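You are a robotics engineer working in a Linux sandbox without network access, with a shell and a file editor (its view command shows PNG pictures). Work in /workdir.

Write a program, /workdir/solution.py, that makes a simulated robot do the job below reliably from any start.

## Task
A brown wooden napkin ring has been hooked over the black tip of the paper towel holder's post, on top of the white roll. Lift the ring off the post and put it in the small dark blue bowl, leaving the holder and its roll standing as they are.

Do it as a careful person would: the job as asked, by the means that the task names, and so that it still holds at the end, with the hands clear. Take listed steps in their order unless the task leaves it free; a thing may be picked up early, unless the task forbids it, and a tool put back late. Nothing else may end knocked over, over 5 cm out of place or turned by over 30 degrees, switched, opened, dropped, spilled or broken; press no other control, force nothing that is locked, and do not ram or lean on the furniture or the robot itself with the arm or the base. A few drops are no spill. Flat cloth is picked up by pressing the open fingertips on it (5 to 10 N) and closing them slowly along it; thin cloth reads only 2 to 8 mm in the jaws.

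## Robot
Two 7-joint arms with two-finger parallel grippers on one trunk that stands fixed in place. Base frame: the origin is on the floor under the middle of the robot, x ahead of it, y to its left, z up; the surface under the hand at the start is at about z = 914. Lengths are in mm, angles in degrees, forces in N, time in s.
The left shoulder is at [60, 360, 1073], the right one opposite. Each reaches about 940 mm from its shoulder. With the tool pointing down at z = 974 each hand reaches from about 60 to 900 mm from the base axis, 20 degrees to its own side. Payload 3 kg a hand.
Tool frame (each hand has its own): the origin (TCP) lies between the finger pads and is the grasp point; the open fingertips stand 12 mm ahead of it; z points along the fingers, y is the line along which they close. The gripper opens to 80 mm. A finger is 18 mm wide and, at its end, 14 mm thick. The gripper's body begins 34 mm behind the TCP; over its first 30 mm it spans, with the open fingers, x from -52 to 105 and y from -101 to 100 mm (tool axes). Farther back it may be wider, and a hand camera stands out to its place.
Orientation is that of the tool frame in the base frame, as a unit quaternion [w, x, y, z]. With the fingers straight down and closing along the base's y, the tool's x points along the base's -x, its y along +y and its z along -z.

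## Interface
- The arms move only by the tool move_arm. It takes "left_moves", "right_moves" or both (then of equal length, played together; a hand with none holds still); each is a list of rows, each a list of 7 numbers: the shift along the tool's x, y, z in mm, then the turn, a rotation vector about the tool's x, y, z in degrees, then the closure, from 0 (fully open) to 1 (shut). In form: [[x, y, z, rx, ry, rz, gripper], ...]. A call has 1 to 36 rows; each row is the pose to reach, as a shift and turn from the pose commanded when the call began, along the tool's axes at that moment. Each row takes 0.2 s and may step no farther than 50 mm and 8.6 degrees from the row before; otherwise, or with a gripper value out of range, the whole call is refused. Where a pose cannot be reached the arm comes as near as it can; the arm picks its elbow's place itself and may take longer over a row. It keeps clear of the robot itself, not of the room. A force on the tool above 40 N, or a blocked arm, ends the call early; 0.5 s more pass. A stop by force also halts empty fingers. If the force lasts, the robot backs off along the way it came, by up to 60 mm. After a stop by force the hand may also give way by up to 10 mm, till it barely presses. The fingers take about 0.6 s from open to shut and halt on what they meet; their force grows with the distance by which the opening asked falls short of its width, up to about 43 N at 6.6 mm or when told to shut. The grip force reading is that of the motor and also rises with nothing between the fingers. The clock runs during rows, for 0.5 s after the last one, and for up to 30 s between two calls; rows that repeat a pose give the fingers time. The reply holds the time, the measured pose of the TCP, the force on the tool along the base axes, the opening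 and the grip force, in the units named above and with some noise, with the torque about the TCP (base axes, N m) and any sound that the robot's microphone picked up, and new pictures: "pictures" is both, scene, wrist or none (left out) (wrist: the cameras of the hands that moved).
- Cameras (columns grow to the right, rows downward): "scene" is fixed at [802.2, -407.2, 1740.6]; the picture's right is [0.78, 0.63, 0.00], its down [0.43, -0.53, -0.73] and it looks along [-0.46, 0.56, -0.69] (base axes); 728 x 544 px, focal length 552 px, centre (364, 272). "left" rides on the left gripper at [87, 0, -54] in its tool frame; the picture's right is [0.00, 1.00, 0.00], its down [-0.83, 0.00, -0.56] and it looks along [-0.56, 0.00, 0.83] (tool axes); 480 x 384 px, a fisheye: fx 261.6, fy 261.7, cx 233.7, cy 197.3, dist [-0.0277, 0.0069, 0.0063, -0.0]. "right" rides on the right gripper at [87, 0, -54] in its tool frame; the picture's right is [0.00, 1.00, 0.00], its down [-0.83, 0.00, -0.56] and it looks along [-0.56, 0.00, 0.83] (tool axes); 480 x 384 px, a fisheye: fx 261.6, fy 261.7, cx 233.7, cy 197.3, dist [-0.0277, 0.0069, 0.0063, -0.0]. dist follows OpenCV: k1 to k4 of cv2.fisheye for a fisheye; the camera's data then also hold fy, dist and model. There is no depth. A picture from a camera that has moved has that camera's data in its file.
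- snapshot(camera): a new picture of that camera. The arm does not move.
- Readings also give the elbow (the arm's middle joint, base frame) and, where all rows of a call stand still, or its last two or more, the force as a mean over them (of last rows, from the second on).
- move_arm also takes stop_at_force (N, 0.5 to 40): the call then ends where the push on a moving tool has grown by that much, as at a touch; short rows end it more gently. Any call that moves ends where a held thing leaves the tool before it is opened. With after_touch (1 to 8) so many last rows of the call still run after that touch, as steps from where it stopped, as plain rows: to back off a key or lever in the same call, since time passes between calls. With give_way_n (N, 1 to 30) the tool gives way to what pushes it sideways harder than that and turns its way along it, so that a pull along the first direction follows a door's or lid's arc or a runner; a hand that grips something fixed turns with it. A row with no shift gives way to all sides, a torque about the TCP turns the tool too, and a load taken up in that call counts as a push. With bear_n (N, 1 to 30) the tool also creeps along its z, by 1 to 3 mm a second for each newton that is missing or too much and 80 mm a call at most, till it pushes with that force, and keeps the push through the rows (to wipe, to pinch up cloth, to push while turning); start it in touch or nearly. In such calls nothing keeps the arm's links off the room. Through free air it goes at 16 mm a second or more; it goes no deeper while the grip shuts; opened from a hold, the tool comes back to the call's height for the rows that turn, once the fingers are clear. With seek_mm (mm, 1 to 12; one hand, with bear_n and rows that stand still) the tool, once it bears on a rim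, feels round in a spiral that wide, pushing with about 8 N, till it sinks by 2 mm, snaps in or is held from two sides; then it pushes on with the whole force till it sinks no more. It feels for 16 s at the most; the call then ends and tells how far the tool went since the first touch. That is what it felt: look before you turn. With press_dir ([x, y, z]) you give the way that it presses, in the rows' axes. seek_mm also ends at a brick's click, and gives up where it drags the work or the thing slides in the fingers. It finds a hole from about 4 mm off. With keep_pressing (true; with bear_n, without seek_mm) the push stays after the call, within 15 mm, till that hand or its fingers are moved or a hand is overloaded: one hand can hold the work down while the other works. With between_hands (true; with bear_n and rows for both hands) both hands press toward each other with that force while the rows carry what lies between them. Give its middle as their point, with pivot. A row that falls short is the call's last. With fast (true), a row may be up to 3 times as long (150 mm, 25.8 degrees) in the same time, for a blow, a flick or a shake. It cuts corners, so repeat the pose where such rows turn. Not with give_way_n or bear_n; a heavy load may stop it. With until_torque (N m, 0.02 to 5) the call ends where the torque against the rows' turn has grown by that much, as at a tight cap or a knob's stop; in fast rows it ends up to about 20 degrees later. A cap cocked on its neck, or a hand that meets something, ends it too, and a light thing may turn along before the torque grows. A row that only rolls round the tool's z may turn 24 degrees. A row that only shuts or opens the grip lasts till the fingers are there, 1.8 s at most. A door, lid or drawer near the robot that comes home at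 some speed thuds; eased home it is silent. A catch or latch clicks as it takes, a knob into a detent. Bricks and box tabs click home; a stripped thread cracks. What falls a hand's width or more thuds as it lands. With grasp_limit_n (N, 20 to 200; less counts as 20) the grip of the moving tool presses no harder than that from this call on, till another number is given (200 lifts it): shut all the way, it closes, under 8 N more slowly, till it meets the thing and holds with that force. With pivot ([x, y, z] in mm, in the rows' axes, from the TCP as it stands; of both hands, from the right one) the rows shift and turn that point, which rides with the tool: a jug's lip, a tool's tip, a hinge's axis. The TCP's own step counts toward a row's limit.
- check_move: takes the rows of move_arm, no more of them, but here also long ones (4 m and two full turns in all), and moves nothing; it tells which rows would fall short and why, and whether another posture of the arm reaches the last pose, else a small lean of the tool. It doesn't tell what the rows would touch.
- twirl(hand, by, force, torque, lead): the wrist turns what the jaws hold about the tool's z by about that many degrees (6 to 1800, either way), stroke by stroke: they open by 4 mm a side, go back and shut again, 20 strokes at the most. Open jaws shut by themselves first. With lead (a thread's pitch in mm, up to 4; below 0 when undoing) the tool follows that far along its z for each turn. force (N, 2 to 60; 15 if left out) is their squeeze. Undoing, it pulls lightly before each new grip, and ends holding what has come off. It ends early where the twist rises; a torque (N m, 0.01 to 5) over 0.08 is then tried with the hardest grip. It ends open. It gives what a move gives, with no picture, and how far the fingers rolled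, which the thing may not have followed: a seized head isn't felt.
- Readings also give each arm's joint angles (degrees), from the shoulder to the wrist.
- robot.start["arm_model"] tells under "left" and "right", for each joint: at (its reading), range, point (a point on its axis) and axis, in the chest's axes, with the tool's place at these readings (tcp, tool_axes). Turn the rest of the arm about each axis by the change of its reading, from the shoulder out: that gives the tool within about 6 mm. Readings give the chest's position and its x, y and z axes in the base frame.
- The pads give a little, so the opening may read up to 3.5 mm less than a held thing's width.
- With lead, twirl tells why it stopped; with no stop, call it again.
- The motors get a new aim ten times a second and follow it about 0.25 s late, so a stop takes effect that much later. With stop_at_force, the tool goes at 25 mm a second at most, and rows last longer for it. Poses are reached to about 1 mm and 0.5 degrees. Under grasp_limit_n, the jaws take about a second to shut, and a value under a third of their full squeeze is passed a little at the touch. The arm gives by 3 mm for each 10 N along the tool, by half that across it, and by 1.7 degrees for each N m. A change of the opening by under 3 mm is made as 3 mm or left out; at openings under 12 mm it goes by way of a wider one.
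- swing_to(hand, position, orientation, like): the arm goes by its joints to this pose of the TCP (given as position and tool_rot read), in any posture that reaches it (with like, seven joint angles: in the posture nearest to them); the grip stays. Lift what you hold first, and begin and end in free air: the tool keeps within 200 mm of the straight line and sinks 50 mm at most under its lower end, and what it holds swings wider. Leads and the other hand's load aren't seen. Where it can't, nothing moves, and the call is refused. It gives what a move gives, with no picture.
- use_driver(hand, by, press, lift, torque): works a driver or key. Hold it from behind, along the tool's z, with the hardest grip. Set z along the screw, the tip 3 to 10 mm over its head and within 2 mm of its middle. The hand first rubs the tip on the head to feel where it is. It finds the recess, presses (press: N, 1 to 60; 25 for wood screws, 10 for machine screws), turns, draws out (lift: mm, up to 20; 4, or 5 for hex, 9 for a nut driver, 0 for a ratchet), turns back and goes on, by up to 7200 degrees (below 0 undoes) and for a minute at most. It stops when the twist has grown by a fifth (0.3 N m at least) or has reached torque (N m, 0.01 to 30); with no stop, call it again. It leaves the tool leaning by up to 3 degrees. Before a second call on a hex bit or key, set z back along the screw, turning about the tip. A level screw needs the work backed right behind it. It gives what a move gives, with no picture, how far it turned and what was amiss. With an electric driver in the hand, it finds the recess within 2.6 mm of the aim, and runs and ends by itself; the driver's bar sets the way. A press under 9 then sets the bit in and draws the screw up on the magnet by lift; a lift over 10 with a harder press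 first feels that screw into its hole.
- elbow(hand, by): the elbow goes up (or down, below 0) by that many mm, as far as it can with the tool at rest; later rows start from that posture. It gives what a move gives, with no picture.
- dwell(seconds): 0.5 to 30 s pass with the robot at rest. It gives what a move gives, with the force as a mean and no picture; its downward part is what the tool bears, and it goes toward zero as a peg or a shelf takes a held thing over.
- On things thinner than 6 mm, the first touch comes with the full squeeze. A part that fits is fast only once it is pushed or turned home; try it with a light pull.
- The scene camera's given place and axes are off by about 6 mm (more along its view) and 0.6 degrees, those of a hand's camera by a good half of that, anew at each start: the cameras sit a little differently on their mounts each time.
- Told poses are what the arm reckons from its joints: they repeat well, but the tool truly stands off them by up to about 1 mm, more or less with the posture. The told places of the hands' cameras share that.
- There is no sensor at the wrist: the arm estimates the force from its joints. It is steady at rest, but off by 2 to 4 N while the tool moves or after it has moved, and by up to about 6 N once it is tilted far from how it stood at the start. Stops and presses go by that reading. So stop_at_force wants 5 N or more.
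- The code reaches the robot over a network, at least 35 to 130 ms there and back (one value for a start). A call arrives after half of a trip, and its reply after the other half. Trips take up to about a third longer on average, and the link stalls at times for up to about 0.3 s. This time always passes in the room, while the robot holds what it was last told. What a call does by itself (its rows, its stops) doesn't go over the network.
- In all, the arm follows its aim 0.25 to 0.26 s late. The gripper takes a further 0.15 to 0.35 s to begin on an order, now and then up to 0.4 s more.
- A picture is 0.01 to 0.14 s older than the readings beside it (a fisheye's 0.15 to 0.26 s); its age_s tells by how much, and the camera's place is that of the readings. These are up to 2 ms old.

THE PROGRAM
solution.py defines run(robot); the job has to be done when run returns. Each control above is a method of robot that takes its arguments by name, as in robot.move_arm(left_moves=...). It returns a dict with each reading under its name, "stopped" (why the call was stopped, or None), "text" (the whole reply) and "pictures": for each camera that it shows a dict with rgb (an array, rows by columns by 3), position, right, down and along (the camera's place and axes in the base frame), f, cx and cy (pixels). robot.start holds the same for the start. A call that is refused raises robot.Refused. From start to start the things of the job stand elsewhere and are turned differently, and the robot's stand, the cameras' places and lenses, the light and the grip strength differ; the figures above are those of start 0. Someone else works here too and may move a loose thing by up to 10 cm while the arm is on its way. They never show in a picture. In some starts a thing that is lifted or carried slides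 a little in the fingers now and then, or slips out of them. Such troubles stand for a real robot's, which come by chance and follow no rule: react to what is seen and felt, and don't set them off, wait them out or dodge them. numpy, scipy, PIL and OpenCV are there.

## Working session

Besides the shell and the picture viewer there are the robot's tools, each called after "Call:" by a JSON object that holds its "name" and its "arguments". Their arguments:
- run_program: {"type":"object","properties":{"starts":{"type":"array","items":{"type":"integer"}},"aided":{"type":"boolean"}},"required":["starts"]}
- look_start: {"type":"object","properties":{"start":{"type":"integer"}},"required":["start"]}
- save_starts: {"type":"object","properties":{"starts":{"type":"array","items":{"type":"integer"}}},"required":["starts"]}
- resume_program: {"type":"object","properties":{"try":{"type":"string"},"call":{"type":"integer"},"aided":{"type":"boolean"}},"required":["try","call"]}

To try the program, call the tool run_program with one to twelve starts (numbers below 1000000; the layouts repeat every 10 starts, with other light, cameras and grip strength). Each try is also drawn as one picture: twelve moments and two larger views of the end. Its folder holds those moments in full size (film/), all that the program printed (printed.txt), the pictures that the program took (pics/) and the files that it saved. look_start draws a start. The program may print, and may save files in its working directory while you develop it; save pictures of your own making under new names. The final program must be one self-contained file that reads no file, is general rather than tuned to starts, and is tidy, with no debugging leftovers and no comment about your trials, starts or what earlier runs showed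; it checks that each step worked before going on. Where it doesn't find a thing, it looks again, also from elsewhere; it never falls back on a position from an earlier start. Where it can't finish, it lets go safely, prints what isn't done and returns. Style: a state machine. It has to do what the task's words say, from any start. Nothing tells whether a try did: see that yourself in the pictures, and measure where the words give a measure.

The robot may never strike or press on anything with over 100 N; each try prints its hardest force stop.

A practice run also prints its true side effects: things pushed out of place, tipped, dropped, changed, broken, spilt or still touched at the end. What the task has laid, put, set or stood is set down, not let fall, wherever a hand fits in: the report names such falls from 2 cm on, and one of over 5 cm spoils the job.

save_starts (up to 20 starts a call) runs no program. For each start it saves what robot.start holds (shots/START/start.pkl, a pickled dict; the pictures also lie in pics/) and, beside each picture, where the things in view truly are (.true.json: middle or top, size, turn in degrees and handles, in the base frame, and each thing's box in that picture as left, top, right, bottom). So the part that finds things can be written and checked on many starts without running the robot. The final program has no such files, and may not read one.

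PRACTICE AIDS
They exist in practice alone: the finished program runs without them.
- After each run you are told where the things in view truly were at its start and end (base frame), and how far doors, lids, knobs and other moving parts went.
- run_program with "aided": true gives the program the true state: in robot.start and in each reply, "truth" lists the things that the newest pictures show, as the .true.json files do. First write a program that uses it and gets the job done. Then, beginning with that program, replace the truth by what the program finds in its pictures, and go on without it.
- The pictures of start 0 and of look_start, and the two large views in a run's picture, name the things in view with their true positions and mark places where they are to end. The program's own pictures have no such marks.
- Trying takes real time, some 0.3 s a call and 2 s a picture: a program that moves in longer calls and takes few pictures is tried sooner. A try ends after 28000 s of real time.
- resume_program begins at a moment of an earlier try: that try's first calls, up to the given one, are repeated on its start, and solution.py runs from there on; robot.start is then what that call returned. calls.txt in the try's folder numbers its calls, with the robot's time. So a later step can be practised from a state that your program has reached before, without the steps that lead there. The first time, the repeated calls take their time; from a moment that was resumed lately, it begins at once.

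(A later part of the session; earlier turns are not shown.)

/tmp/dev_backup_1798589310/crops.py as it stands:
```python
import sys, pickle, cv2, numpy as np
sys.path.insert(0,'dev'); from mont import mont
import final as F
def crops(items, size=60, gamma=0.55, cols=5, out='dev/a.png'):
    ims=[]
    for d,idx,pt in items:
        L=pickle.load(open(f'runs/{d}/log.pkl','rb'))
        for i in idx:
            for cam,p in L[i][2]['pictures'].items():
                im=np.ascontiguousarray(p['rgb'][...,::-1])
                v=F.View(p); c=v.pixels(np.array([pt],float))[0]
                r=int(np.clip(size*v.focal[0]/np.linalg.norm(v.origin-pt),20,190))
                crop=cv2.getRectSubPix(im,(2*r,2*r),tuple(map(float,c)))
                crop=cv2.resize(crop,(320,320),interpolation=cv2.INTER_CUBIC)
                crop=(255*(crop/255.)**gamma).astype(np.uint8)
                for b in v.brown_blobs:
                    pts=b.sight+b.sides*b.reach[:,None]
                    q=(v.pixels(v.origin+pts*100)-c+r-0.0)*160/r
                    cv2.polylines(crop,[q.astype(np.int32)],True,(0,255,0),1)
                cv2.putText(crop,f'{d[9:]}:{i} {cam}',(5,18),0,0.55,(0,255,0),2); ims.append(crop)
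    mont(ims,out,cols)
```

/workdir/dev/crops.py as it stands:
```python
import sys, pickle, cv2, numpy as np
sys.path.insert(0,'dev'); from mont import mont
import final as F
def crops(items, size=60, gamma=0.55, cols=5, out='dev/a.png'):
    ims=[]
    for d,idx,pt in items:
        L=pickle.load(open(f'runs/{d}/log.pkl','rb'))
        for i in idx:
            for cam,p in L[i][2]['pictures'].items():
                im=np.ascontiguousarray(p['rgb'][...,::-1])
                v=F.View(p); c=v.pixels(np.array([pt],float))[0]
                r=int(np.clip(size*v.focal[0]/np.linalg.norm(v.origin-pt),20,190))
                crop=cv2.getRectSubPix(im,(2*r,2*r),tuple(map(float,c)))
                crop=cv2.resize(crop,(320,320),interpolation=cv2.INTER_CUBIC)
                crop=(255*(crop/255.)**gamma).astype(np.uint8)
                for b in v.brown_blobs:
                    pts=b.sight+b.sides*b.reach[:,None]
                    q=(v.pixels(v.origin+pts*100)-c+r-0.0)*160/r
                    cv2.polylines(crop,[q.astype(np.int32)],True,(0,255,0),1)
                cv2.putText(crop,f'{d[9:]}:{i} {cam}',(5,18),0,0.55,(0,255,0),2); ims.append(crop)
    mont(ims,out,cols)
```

```bash
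cd /workdir; grep  "move_arm\|==\|note_ring\|note_hold" runs/007_start100/trace.txt | grep -v "== .* s  \(survey\|choose\)" | cut -c1-175 | sed -n 20,175p
```

```text
==  19.6 s  lower
18 move_arm ('right', 7, None) 23.8 [446.2, -55.6, 1104.5] [-0.6, -0.3, -0.7] 0.0 None
==  23.8 s  withdraw
20 move_arm ('right', 2, None) 24.9 [446.7, -55.5, 1158.5] [0.5, 1.9, -1.0] 0.0 None
21 move_arm ('right', 5, None) 26.5 [446.6, -55.9, 1283.9] [-0.6, 0.4, -1.0] 0.0 None
22 move_arm ('right', 2, None) 28.2 [446.6, -55.9, 1283.7] [-0.6, 0.8, -1.2] 79.6 None
      note_ring [435.9 -60.6 933.3] [  0.   0. 100.]
==  28.2 s  approach
26 move_arm ('right', 3, None) 33.9 [436.2, -60.0, 1282.6] [0.5, 1.0, -2.6] 79.6 None
      note_ring [434.5 -59.7 933. ] [  0.   0. 100.]
30 move_arm ('right', 9, 10.0) 46.3 [434.6, -60.0, 1048.3] [-0.8, -0.1, 0.4] 79.6 None
      note_ring [436.6 -65.  939.4] [  0.   0. 100.]
32 move_arm ('right', 2, None) 47.9 [435.1, -60.0, 1103.6] [0.0, 0.3, -0.8] 79.6 None
33 move_arm ('right', 7, None) 49.9 [435.2, -60.1, 1283.2] [0.1, 0.7, -0.1] 79.6 None
34 move_arm ('right', 6, None) 51.7 [436.8, -64.3, 1282.7] [-0.9, -0.5, -0.1] 79.6 None
35 move_arm ('right', 11, 10.0) 63.6 [435.8, -65.1, 998.7] [0.7, -1.7, -1.8] 79.6 None
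      note_ring [438.4 -62.9 934.3] [  0.   0. 100.]
==  63.6 s  enclose
37 move_arm ('right', 2, None) 66.8 [435.8, -65.0, 999.0] [0.4, -1.8, -1.8] 61.6 None
38 move_arm ('right', 2, None) 67.8 [435.4, -65.1, 1054.2] [-0.8, -0.7, -1.8] 61.6 None
39 move_arm ('right', 9, None) 70.2 [436.0, -65.2, 1282.5] [-0.1, -0.7, -1.9] 61.6 None
40 move_arm ('right', 3, None) 71.5 [439.1, -62.4, 1283.0] [-0.7, -0.7, -1.3] 61.6 None
41 move_arm ('right', 11, None) 74.3 [437.8, -61.6, 992.6] [-1.3, 0.8, -1.1] 61.6 None
42 move_arm ('right', 10, 6.0) 76.8 [437.9, -63.1, 947.2] [-1.0, 1.0, -1.9] 61.6 None
==  76.8 s  close
44 move_arm ('right', 2, None) 78.9 [438.0, -63.1, 947.4] [-1.4, 1.2, -1.1] 46.0 None
==  78.9 s  lift
45 move_arm ('right', 11, 6.0) 80.5 [437.9, -63.4, 975.8] [-1.1, 0.2, -2.5] 19.4 stopped in row 6 (right hand): the held thing left the tool; the commanded pose is now the mea
46 move_arm ('right', 15, 6.0) 83.3 [438.1, -62.8, 959.8] [-0.2, 0.4, -1.8] 0.0 stopped in row 11 (right hand): the force on the tool changed by as much as was asked; the comm
==  83.3 s  avoid
47 move_arm ('right', 2, None) 84.9 [438.3, -63.6, 959.9] [-1.0, -0.6, -1.3] 61.4 None
==  84.9 s  withdraw
48 move_arm ('right', 2, None) 85.8 [438.3, -62.6, 1015.0] [1.3, -0.2, -0.6] 61.4 None
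49 move_arm ('right', 10, None) 88.4 [438.3, -62.9, 1283.0] [1.1, 0.8, -3.9] 61.4 None
50 move_arm ('right', 2, None) 89.6 [438.5, -62.8, 1282.8] [1.0, 0.7, -4.0] 80.0 None
      note_ring [439.6 -56.7 938.1] [  0.   0. 100.]
==  89.6 s  approach
54 move_arm ('right', 10, None) 93.3 [439.9, -56.3, 1282.9] [-0.8, 1.4, 0.0] 80.0 None
      note_ring [439.2 -56.9 934.6] [  0.   0. 100.]
58 move_arm ('right', 9, 10.0) 104.5 [440.9, -57.7, 1046.2] [0.1, 1.2, -1.5] 80.0 None
      note_ring [440.2 -62.4 940.3] [  0.   0. 100.]
60 move_arm ('right', 2, 10.0) 107.4 [439.8, -61.8, 997.1] [-0.5, 0.7, 0.1] 80.0 None
      note_ring [441.1 -61.5 937.6] [  0.   0. 100.]
== 107.4 s  enclose
62 move_arm ('right', 2, None) 109.2 [439.7, -61.7, 996.7] [-0.7, 1.0, 0.1] 59.0 None
63 move_arm ('right', 1, None) 110.0 [441.9, -61.7, 991.0] [-0.8, -0.1, -0.6] 59.0 None
64 move_arm ('right', 10, 6.0) 112.7 [440.6, -61.4, 944.9] [-1.7, 1.0, 0.3] 59.0 None
== 112.7 s  close
66 move_arm ('right', 2, None) 114.6 [440.9, -61.5, 945.2] [-1.7, 1.1, 0.3] 47.6 None
== 114.6 s  lift
67 move_arm ('right', 12, 6.0) 117.6 [440.5, -61.6, 1001.3] [-0.4, 1.3, -2.3] 45.8 None
== 117.6 s  carry
68 move_arm ('right', 2, None) 118.9 [440.9, -61.3, 1055.8] [-0.8, 2.2, -1.8] 36.0 stopped in row 2 (right hand): the held thing left the tool; the commanded pose is now the m
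      note_hold [-0.2 -0.   7.6] [   0.    0. -100.]
== 118.9 s  lower
72 move_arm ('right', 2, None) 120.3 [445.5, -59.0, 1103.2] [-0.2, -2.7, -0.5] 0.0 None
== 120.3 s  withdraw
74 move_arm ('right', 2, None) 121.4 [446.0, -59.0, 1158.5] [0.3, 0.1, -3.2] 0.0 None
75 move_arm ('right', 5, None) 123.0 [446.1, -58.9, 1282.5] [-1.6, -0.1, -1.0] 0.0 None
76 move_arm ('right', 2, None) 124.7 [446.0, -58.8, 1282.3] [-1.6, -0.1, -0.9] 80.0 None
      note_ring [433.1 -50.3 934.5] [  0.   0. 100.]
== 124.7 s  approach
80 move_arm ('right', 10, None) 131.3 [433.7, -50.2, 1283.1] [-1.0, 0.3, -0.8] 80.0 None
      note_ring [434.2 -47.3 937.2] [  0.   0. 100.]
84 move_arm ('right', 9, 10.0) 143.2 [434.1, -47.4, 1050.8] [-0.7, -0.2, -0.5] 80.0 None
      note_ring [438.7 -51.4 933. ] [  0.   0. 100.]
86 move_arm ('right', 2, None) 146.1 [434.3, -47.8, 1105.6] [-2.9, 0.7, -1.8] 80.0 None
87 move_arm ('right', 7, None) 148.1 [434.1, -48.4, 1283.1] [-2.3, 0.1, -1.3] 80.0 None
88 move_arm ('right', 8, None) 150.3 [438.8, -50.6, 1282.5] [-1.4, 0.5, 1.1] 80.0 None
89 move_arm ('right', 11, 10.0) 162.3 [438.7, -51.8, 998.0] [-0.5, 1.2, -0.2] 80.0 None
      note_ring [439.3 -52.2 933. ] [  0.   0. 100.]
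== 162.3 s  enclose
91 move_arm ('right', 2, None) 165.5 [438.8, -51.8, 998.0] [-0.4, 1.1, -0.1] 62.0 None
92 move_arm ('right', 2, None) 166.5 [438.8, -51.8, 1053.2] [-1.4, 1.0, 0.2] 62.0 None
93 move_arm ('right', 9, None) 168.9 [438.8, -51.7, 1283.4] [0.5, 1.8, -1.5] 62.0 None
94 move_arm ('right', 5, None) 170.5 [439.3, -51.7, 1281.7] [0.1, 1.3, -1.3] 62.0 None
95 move_arm ('right', 11, None) 173.2 [439.0, -51.7, 992.9] [1.8, -1.5, -0.4] 62.0 None
96 move_arm ('right', 10, 6.0) 175.8 [440.3, -51.8, 949.0] [-0.1, -1.3, 2.6] 62.0 None
== 175.8 s  close
98 move_arm ('right', 2, None) 177.8 [439.4, -51.4, 948.1] [0.1, 0.6, -1.5] 46.0 None
== 177.8 s  lift
99 move_arm ('right', 11, 6.0) 180.2 [439.5, -52.5, 996.9] [1.6, -1.8, -2.4] 23.6 stopped in row 11 (right hand): the held thing left the tool; the commanded pose is now the m
100 move_arm ('right', 25, 6.0) 185.4 [439.1, -52.5, 957.3] [-0.8, -1.9, -1.8] 0.0 stopped in row 23 (right hand): the force on the tool changed by as much as was asked; the c
== 185.4 s  avoid
101 move_arm ('right', 2, None) 186.9 [439.3, -52.4, 957.3] [-2.5, -0.5, -2.5] 61.2 None
== 186.9 s  withdraw
102 move_arm ('right', 2, None) 187.9 [439.1, -52.6, 1012.5] [0.2, -0.3, -4.1] 61.2 None
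103 move_arm ('right', 10, None) 190.5 [440.0, -52.1, 1283.0] [-0.7, -0.5, -1.4] 61.2 None
104 move_arm ('right', 2, None) 191.7 [440.1, -52.0, 1282.9] [-0.6, -0.6, -1.4] 80.0 None
      note_ring [454.2 -69.7 933. ] [  0.   0. 100.]
== 191.7 s  approach
108 move_arm ('right', 18, None) 199.9 [453.9, -69.6, 1282.6] [-0.9, 0.8, -1.0] 80.0 None
== 199.9 s  withdraw
      note_ring [453.4 -63.  933. ] [  0.   0. 100.]
== 199.9 s  approach
115 move_arm ('right', 8, None) 205.8 [453.0, -63.3, 1283.0] [-1.5, -0.2, -0.3] 80.0 None
== 205.8 s  withdraw
      note_ring [455.2 -68.3 935.6] [  0.   0. 100.]
== 205.8 s  approach
122 move_arm ('right', 8, None) 212.7 [455.1, -68.5, 1283.0] [2.5, -0.4, -0.8] 80.0 None
== 212.7 s  withdraw
      note_ring [456.5 -64.9 938.2] [  0.   0. 100.]
== 212.7 s  approach
129 move_arm ('right', 6, None) 218.0 [456.7, -65.1, 1283.3] [0.0, 0.3, -1.5] 80.0 None
      note_ring [455.2 -66.2 935.7] [  0.   0. 100.]
133 move_arm ('right', 9, 10.0) 230.4 [455.1, -66.4, 1050.2] [0.8, 0.8, 0.8] 80.0 None
      note_ring [454.  -64.6 939.7] [  0.   0. 100.]
135 move_arm ('right', 2, 10.0) 234.0 [453.9, -64.9, 999.1] [-0.8, 1.8, -2.2] 80.0 None
      note_ring [454.  -64.8 937.2] [  0.   0. 100.]
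== 234.0 s  enclose
137 move_arm ('right', 2, None) 236.9 [454.0, -64.8, 998.8] [-0.3, 1.7, -1.4] 62.0 None
138 move_arm ('right', 1, None) 237.7 [453.8, -64.9, 994.3] [-1.5, 0.8, -3.3] 62.0 None
139 move_arm ('right', 9, 6.0) 240.1 [454.2, -65.4, 948.9] [-1.1, 1.9, -2.6] 62.0 None
== 240.1 s  close
141 move_arm ('right', 2, None) 242.1 [454.2, -65.5, 949.3] [1.2, 1.2, -2.2] 46.0 None
== 242.1 s  lift
142 move_arm ('right', 12, 6.0) 245.1 [453.8, -64.8, 1004.6] [0.5, 1.7, -1.2] 46.0 None
== 245.1 s  carry
143 move_arm ('right', 2, None) 246.1 [453.9, -65.0, 1059.6] [-0.4, 0.6, -1.6] 46.0 None
144 move_arm ('right', 8, None) 248.2 [454.6, -65.4, 1282.4] [0.2, 1.9, -3.6] 46.0 None
145 move_arm ('right', 12, None) 251.2 [445.6, -54.0, 1283.0] [-1.8, -1.6, -2.3] 45.6 None
      note_hold [ 0.1 -0.4 14.5] [  -0.3    0.  -100. ]
== 251.2 s  lower
149 move_arm ('right', 7, None) 253.6 [444.8, -56.7, 1108.1] [0.4, -0.1, -1.5] 45.4 None
      note_hold [-0.8 -0.5 21.9] [  -0.3    0.  -100. ]
151 move_arm ('right', 3, None) 254.9 [444.7, -58.0, 1024.8] [-1.0, 0.6, -0.7] 36.0 None
      note_hold [-0.1 -0.2 21.4] [  -0.3    0.  -100. ]
== 254.9 s  touch_down
153 move_arm ('right', 5, None) 255.4 [444.7, -58.0, 1024.7] [-0.9, 0.8, -0.8] 6.4 stopped in row 1 (right hand): the held thing left the tool; the commanded pose is now the m
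== 255.4 s  withdraw
155 move_arm ('right', 2, None) 256.5 [444.6, -58.0, 1079.6] [1.0, 1.2, -4.1] 0.0 None
156 move_arm ('right', 8, None) 258.6 [444.3, -58.5, 1283.0] [-2.0, 0.3, -1.5] 0.0 None
157 move_arm ('right', 2, None) 260.2 [444.5, -58.2, 1283.2] [-2.7, -0.4, -1.9] 80.0 None
== 260.2 s  give_up
== Not done: the step 'survey' kept failing.
```

```bash
cd /workdir; for s in 102 108; do grep  "move_arm\|==\|note_ring\|note_hold\|snapshot right\|plan_grasp" runs/007_start$s/trace.txt | grep -v "== .* s  \(survey\|choose\)" | cut -c1-165 | sed -n 30,92p; echo; done
```

```text
      note_ring [ 608.8  132.5 1220.3] [-32.5 -83.8  43.8]
      plan_grasp ('plan', array([ 608.8,  132.5, 1221.3]), array([ 67.5,   0. , 180. ]), 'up', array([-0., -0., -1.]), 80, np.float64(2.9), 1211)
      plan_grasp ('plan', array([ 608.8,  132.5, 1221.3]), array([-115.6,   20. , -180. ]), 'up', array([ 0.1,  0.3, -0.9]), 80, np.float64(10.6), 1213)
==  24.1 s  approach
22 move_arm ('right', 9, None) 27.3 [608.7, 133.1, 1321.2] [-0.1, 0.2, 1.0] 80.0 None
23 snapshot right None None None None None
      note_ring [ 610.3  133.2 1219.2] [  0.   0. 100.]
      plan_grasp ('plan', array([ 610.3,  133.2, 1225.1]), array([-138.1,   20. , -180. ]), 'up', array([ 0.3,  0.2, -0.9]), 80, np.float64(8.0), 1213)
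26 move_arm ('right', 5, None) 30.0 [610.3, 133.9, 1282.9] [1.4, 1.3, 0.7] 80.0 None
27 move_arm ('right', 1, None) 30.7 [609.6, 132.5, 1275.3] [-0.1, 0.0, 1.1] 80.0 None
28 snapshot right None None None None None
      note_ring [ 609.2  132.5 1222.6] [  0.   0. 100.]
      plan_grasp ('plan', array([ 609.2,  132.5, 1228.5]), array([-138.1,   20. , -180. ]), 'up', array([ 0.3,  0.2, -0.9]), 80, np.float64(8.0), 1213)
==  30.7 s  enclose
29 move_arm ('right', 1, None) 32.0 [609.7, 132.2, 1273.2] [-0.2, -0.5, 1.5] 80.0 None
30 move_arm ('right', 9, 6.0) 34.4 [609.2, 131.8, 1229.3] [0.7, -0.7, 0.5] 80.0 None
31 snapshot right None None None None None
==  34.4 s  close
32 move_arm ('right', 2, None) 36.6 [610.1, 132.3, 1230.2] [1.3, -1.3, 2.4] 6.0 None
==  36.6 s  avoid
33 move_arm ('right', 2, None) 38.2 [609.1, 132.4, 1229.3] [1.0, -0.7, 0.7] 79.8 None
==  38.2 s  withdraw
34 move_arm ('right', 2, None) 39.1 [608.9, 132.0, 1283.1] [0.2, -0.1, 1.6] 79.8 None
35 snapshot right None None None None None
      note_ring [ 619.2  125.5 1225. ] [ 25.7 -95.9  11.7]
      plan_grasp ('plan', array([ 619.2,  125.5, 1226. ]), array([104.8,   0. , 180. ]), 'up', array([ 0., -0., -1.]), 80, np.float64(1.6), 1211)
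      plan_grasp ('plan', array([ 619.2,  125.5, 1226. ]), array([ -79. ,   27.5, -173. ]), 'up', array([ 0. ,  0.5, -0.9]), 80, np.float64(20.2), 1220)
38 move_arm ('right', 19, None) 44.5 [251.4, -180.2, 1470.3] [-0.1, 0.4, -0.5] 79.8 None
==  44.5 s  approach
39 move_arm ('left', 16, None) 48.3 [618.7, 124.6, 1327.5] [-0.4, 0.1, 0.7] 80.0 None
41 snapshot right None None None None None
      note_ring [ 622.4  122.  1219.5] [ 20.7 -93.9  27.3]
      plan_grasp ('plan', array([ 622.4,  122. , 1220.5]), array([104.6,   0. , 180. ]), 'up', array([ 0., -0., -1.]), 80, np.float64(2.0), 1211)
43 move_arm ('left', 3, None) 50.3 [622.7, 122.2, 1269.9] [0.7, 0.4, 0.8] 80.0 None
      note_ring [ 622.8  122.8 1220.5] [-20.7  95.2 -22.4]
      plan_grasp ('plan', array([ 622.8,  122.8, 1221.5]), array([104.7,   0. , 180. ]), 'up', array([ 0., -0., -1.]), 80, np.float64(2.2), 1211)
==  50.3 s  enclose
45 move_arm ('left', 1, None) 51.4 [622.9, 122.0, 1267.3] [0.0, -0.6, 2.0] 80.0 None
46 move_arm ('left', 10, 6.0) 54.0 [622.3, 123.5, 1221.1] [-0.5, -1.2, 1.9] 80.0 None
==  54.0 s  close
48 move_arm ('left', 2, None) 56.1 [622.5, 123.6, 1221.3] [-0.1, -1.1, 1.9] 47.6 None
==  56.1 s  lift
49 move_arm ('left', 6, 6.0) 57.9 [617.4, 103.8, 1236.2] [-1.0, 1.2, 1.4] 47.6 None
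50 move_arm ('left', 9, 6.0) 60.2 [617.7, 103.9, 1276.2] [0.2, 0.6, 1.0] 47.6 None
==  60.2 s  carry
51 move_arm ('left', 1, None) 61.0 [617.8, 103.9, 1283.1] [-0.7, 0.5, 0.0] 47.6 None
52 move_arm ('left', 8, None) 63.1 [483.1, -52.6, 1283.3] [-0.4, 0.2, 1.4] 47.6 None
54 snapshot right None None None None None
      note_hold [-0.9  0.   0.8] [97.3  0.  23.2]
==  63.1 s  lower
56 move_arm ('left', 7, None) 65.5 [482.9, -55.4, 1106.9] [0.3, -0.2, 1.8] 47.1 None
      note_hold [-0.9  0.   0.8] [97.3  0.  23.2]
58 move_arm ('left', 4, None) 67.0 [482.8, -56.2, 1016.8] [0.3, 0.3, 1.5] 46.7 None
      note_hold [-0.9  0.   0.8] [97.3  0.  23.2]
==  67.0 s  touch_down
60 move_arm ('left', 5, None) 68.7 [482.9, -56.3, 965.0] [-0.2, -0.2, 2.0] 46.7 None
61 move_arm ('left', 15, 6.0) 72.2 [483.1, -56.1, 945.6] [-0.3, 0.2, 3.6] 46.7 None
      note_hold [-0.9  0.   0.8] [97.3  0.  23.2]
==  72.2 s  release
63 move_arm ('left', 2, None) 73.5 [483.1, -55.9, 943.7] [0.2, -0.2, 1.2] 55.7 None
==  73.5 s  withdraw
64 move_arm ('left', 2, None) 74.5 [483.7, -56.3, 999.7] [0.5, -0.5, 0.7] 55.7 None
65 move_arm ('left', 11, None) 77.2 [483.5, -56.9, 1282.3] [1.5, 0.4, 1.3] 55.7 None

      note_ring [ 526.3 -122.4  948.8] [  0.   0. 100.]
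      plan_grasp ('plan', array([ 526.3, -122.4,  952.3]), array([149.,   0., 180.]), 'up', array([ 0., -0., -1.]), 59, np.float64(2.5), 948)
      plan_grasp ('plan', array([ 526.3, -122.4,  952.3]), array([-160.5,    0. , -180. ]), 'up', array([ 0.,  0., -1.]), 59, np.float64(2.2), 951)
==  23.4 s  approach
22 move_arm ('right', 2, None) 26.4 [526.3, -122.5, 1282.8] [-1.4, 0.7, 0.8] 79.4 None
23 snapshot right None None None None None
      note_ring [ 527.7 -120.5  947. ] [-29.9  92.6  23.2]
      plan_grasp ('plan', array([ 527.7, -120.5,  948. ]), array([-160.4,    0. , -180. ]), 'up', array([ 0.,  0., -1.]), 47, np.float64(2.5), 947)
26 move_arm ('right', 9, 10.0) 37.2 [528.6, -120.4, 1048.4] [0.2, 1.2, 1.1] 79.4 None
27 snapshot right None None None None None
      note_ring [ 530.1 -121.5  945.5] [ 21.  -96.8  13.6]
      plan_grasp ('plan', array([ 530.1, -121.5,  946.6]), array([-168.1,    0. , -180. ]), 'up', array([ 0.,  0., -1.]), 43, np.float64(2.6), 947)
28 move_arm ('right', 2, 10.0) 40.6 [530.1, -121.5, 996.4] [0.5, 0.1, -0.2] 79.4 None
29 snapshot right None None None None None
      note_ring [ 529.9 -122.1  944.9] [ 20.8 -97.5   8.1]
      plan_grasp ('plan', array([ 529.9, -122.1,  946. ]), array([-168.1,    0. , -180. ]), 'up', array([ 0.,  0., -1.]), 41, np.float64(2.5), 946)
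==  40.6 s  enclose
30 move_arm ('right', 2, None) 42.7 [530.0, -121.6, 996.3] [0.4, 0.1, -0.3] 40.6 None
31 move_arm ('right', 1, None) 43.5 [529.9, -121.3, 991.4] [-0.1, 0.1, 0.8] 40.6 None
32 move_arm ('right', 10, 6.0) 46.0 [530.0, -122.9, 945.3] [0.2, 0.8, 0.7] 40.6 None
33 snapshot right None None None None None
==  46.0 s  close
34 move_arm ('right', 2, None) 47.8 [529.9, -122.9, 945.4] [-2.2, 0.4, 1.4] 0.0 None
==  47.8 s  avoid
35 move_arm ('right', 2, None) 49.4 [529.9, -122.8, 945.5] [-1.7, 1.0, 1.2] 40.9 None
==  49.4 s  withdraw
36 move_arm ('right', 2, None) 50.4 [529.7, -122.9, 1001.2] [-0.9, -0.1, 1.6] 40.9 None
37 move_arm ('right', 11, None) 53.1 [530.1, -121.7, 1282.3] [-0.5, 0.1, 1.7] 40.9 None
38 move_arm ('right', 2, None) 54.5 [530.1, -121.7, 1282.2] [-0.4, 0.1, 1.6] 80.0 None
39 snapshot right None None None None None
      note_ring [ 530.8 -128.7  946.3] [-11.4  96.3  24.3]
      plan_grasp ('plan', array([ 530.8, -128.7,  956.8]), array([-173.6,    0. ,  180. ]), 'up', array([ 0.,  0., -1.]), 48, np.float64(117.8), 957)
      plan_grasp ('plan', array([ 530.8, -128.7,  955.9]), array([-176.3,    0. ,  180. ]), 'up', array([ 0.,  0., -1.]), 48, np.float64(116.5), 956)
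==  54.5 s  approach
42 move_arm ('right', 2, None) 57.9 [530.8, -128.3, 1283.3] [-0.9, 0.7, 0.6] 80.0 None
43 snapshot right None None None None None
      note_ring [ 533.6 -129.8  946.5] [  2.  -96.4  26.4]
      plan_grasp ('plan', array([ 533.6, -129.8,  954.8]), array([160.9,   0. , 180. ]), 'up', array([ 0., -0., -1.]), 55, np.float64(55.5), 955)
46 move_arm ('right', 5, None) 60.8 [533.6, -130.3, 1282.9] [-1.3, 0.6, -0.5] 80.0 None
47 move_arm ('right', 9, 10.0) 70.5 [533.7, -128.7, 1055.2] [-0.7, 0.7, 1.1] 80.0 None
48 snapshot right None None None None None
      note_ring [ 530.3 -129.6  944.7] [-8.3 99.6  4.1]
      plan_grasp ('plan', array([ 530.3, -129.6,  951.7]), array([ 161.1,    0. , -180. ]), 'up', array([ 0., -0., -1.]), 54, np.float64(68.4), 952)
49 move_arm ('right', 2, 10.0) 74.5 [529.7, -128.9, 1001.0] [0.8, 0.8, 0.3] 80.0 None
50 snapshot right None None None None None
      note_ring [ 530.3 -129.5  944.8] [  4.8 -99.9  -1.1]
      plan_grasp ('plan', array([ 530.3, -129.5,  951.1]), array([ 161.1,    0. , -180. ]), 'up', array([ 0., -0., -1.]), 53, np.float64(58.1), 951)
==  74.5 s  enclose
51 move_arm ('right', 2, None) 76.9 [529.8, -128.8, 1001.2] [0.9, 0.7, 0.2] 53.0 None
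52 move_arm ('right', 1, None) 77.7 [530.8, -130.5, 996.4] [-0.3, 0.7, 0.2] 53.0 None
53 move_arm ('right', 10, 6.0) 80.2 [530.5, -129.4, 950.6] [0.5, -0.1, 0.6] 53.0 None
54 snapshot right None None None None None
==  80.2 s  close
55 move_arm ('right', 2, None) 82.4 [530.3, -129.4, 950.6] [0.1, 0.5, 0.4] 0.0 None
==  82.4 s  avoid
56 move_arm ('right', 2, None) 84.0 [530.1, -129.4, 951.7] [0.5, 0.1, 0.0] 52.4 None
==  84.0 s  withdraw
57 move_arm ('right', 2, None) 85.0 [530.2, -129.1, 1006.0] [0.7, 0.2, 0.0] 52.4 None
58 move_arm ('right', 10, None) 87.6 [529.3, -129.7, 1282.6] [0.7, 1.4, -0.8] 52.4 None
59 move_arm ('right', 2, None) 89.1 [529.3, -129.7, 1282.6] [0.7, 1.4, -0.8] 80.0 None
60 snapshot right None None None None None
      note_ring [ 529.6 -134.8  954.7] [  0.   0. 100.]
      plan_grasp ('plan', array([ 529.6, -134.8,  959.1]), array([126.,   5., 180.]), 'up', array([ 0.1, -0.1, -1. ]), 59, np.float64(6.3), 959)
```

```bash
cd /workdir; for s in 103; do grep  "move_arm\|==\|note_ring\|note_hold\|snapshot right\|plan_grasp" runs/007_start$s/trace.txt | grep -v "== .* s  \(survey\|choose\)" | cut -c1-165 | sed -n 30,85p; echo; done
```

```text
      note_ring [602.3 -10.  933.3] [  0.   0. 100.]
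      plan_grasp ('plan', array([602.3, -10. , 955.1]), array([-131.8,   20. ,  173. ]), 'up', array([ 0.1,  0.3, -0.9]), 80, np.float64(54.1), 955)
      plan_grasp ('plan', array([602.3, -10. , 955.1]), array([-132.2,   20. ,  173. ]), 'up', array([ 0.1,  0.3, -0.9]), 80, np.float64(52.0), 955)
==  23.4 s  approach
22 move_arm ('right', 6, None) 29.7 [602.7, -9.6, 1283.2] [0.8, -3.0, -0.1] 79.8 None
23 snapshot right None None None None None
      note_ring [604.  -11.3 933.8] [  0.   0. 100.]
      plan_grasp ('plan', array([604. , -11.3, 954.7]), array([-109.8,   25. , -180. ]), 'up', array([ 0.1,  0.4, -0.9]), 80, np.float64(47.3), 955)
26 move_arm ('right', 5, None) 34.3 [603.9, -10.5, 1283.0] [2.3, -2.8, -0.3] 79.8 None
27 move_arm ('right', 9, 10.0) 44.0 [603.6, -12.3, 1054.5] [0.5, -1.4, 0.4] 79.8 None
28 snapshot right None None None None None
      note_ring [604.8  -4.2 938.1] [99.6  7.2  4.7]
      plan_grasp ('plan', array([604.8,  -4.2, 954.2]), array([ -94.3,   17.5, -173. ]), 'up', array([ 0.1,  0.3, -0.9]), 80, np.float64(79.1), 954)
29 move_arm ('right', 2, None) 46.7 [603.4, -12.6, 1109.0] [1.0, -2.1, -0.8] 79.8 None
30 move_arm ('right', 7, None) 48.6 [603.7, -13.4, 1283.2] [-0.6, -2.6, -1.5] 79.8 None
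31 move_arm ('right', 4, None) 50.0 [604.2, -3.9, 1283.6] [-0.7, -3.5, -0.8] 79.8 None
32 move_arm ('right', 10, 10.0) 61.7 [605.0, -5.4, 1004.1] [-0.2, -2.7, 0.1] 79.8 None
33 snapshot right None None None None None
      note_ring [604.7  -1.6 937.8] [99.3 11.5  2.6]
      plan_grasp ('plan', array([604.7,  -1.6, 954.2]), array([ -94.2,   17.5, -173. ]), 'up', array([ 0.1,  0.3, -0.9]), 80, np.float64(91.0), 954)
==  61.7 s  enclose
34 move_arm ('right', 1, None) 63.8 [604.2, -1.1, 998.6] [0.1, -2.3, -0.5] 79.8 None
35 move_arm ('right', 9, 6.0) 66.1 [605.2, -1.5, 954.5] [1.1, -0.6, 1.4] 79.8 None
36 snapshot right None None None None None
==  66.1 s  withdraw
37 move_arm ('right', 2, None) 67.1 [605.1, -1.8, 1010.0] [0.3, -1.6, 1.0] 79.8 None
38 move_arm ('right', 10, None) 69.7 [606.1, -1.4, 1283.0] [2.7, -0.4, -0.4] 79.8 None
39 snapshot right None None None None None
      note_ring [602.  -10.5 937.5] [99.7  7.8 -0. ]
      plan_grasp None
      plan_grasp ('plan', array([602. , -10.5, 943.1]), array([-94.7,   5. , 180. ]), 'up', array([ 0. ,  0.1, -1. ]), 80, np.float64(62.0), 943)
==  69.7 s  approach
42 move_arm ('right', 3, None) 73.6 [601.4, -10.5, 1283.5] [0.8, -3.3, -1.5] 79.8 None
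43 snapshot right None None None None None
      note_ring [602.3 -10.7 936.4] [  0.   0. 100.]
      plan_grasp ('plan', array([602.3, -10.7, 957. ]), array([-102.2,   25. , -180. ]), 'up', array([ 0.1,  0.4, -0.9]), 80, np.float64(42.8), 957)
46 move_arm ('right', 5, None) 78.3 [603.3, -11.0, 1281.4] [0.4, -0.1, 0.0] 79.8 None
47 move_arm ('right', 9, 10.0) 87.9 [602.9, -10.1, 1057.1] [0.4, -2.4, 3.2] 79.8 None
48 snapshot right None None None None None
      note_ring [604.8  -5.4 938.7] [99.3  5.6 10.5]
      plan_grasp ('plan', array([604.8,  -5.4, 955. ]), array([ -94.4,   17.5, -173. ]), 'up', array([ 0.1,  0.3, -0.9]), 80, np.float64(74.7), 955)
49 move_arm ('right', 2, None) 90.3 [602.5, -10.0, 1112.6] [1.0, -1.2, -0.1] 79.8 None
50 move_arm ('right', 7, None) 92.3 [602.0, -10.9, 1282.9] [0.8, -2.2, -1.3] 79.8 None
51 move_arm ('right', 3, None) 93.4 [604.7, -5.0, 1283.3] [0.6, 0.8, -1.2] 79.8 None
52 move_arm ('right', 10, 10.0) 105.0 [603.7, -5.2, 1004.9] [0.1, -2.3, 2.1] 79.8 None
53 snapshot right None None None None None
      note_ring [604.9  -1.  937.9] [99.3 11.3  3.3]
      plan_grasp ('plan', array([604.9,  -1. , 954.6]), array([ -94.1,   17.5, -173. ]), 'up', array([ 0.1,  0.3, -0.9]), 80, np.float64(92.8), 955)
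== 105.0 s  enclose
54 move_arm ('right', 1, None) 107.1 [604.3, -0.3, 999.6] [2.0, -2.9, 0.8] 79.8 None
55 move_arm ('right', 9, 6.0) 109.5 [605.5, -1.1, 954.7] [0.9, -2.8, -1.1] 79.8 None
56 snapshot right None None None None None
== 109.5 s  withdraw
57 move_arm ('right', 2, None) 110.5 [605.2, -1.1, 1009.8] [0.5, -4.4, -0.5] 79.8 None
58 move_arm ('right', 10, None) 113.0 [603.9, -1.4, 1282.9] [0.7, -1.6, -0.2] 79.8 None
59 snapshot right None None None None None
```

```bash
cd /workdir; python3 - <<'E'
import sys; sys.path.insert(0,'dev')
from crops import *
crops([('007_start102',(19,20,21,23,24,25,28,31),(609,132,1221)),('007_start103',(23,24,25,28,33,36,39),(601,-10,937))],size=55,gamma=0.8,cols=5)
E
```

```text
(no output)
```

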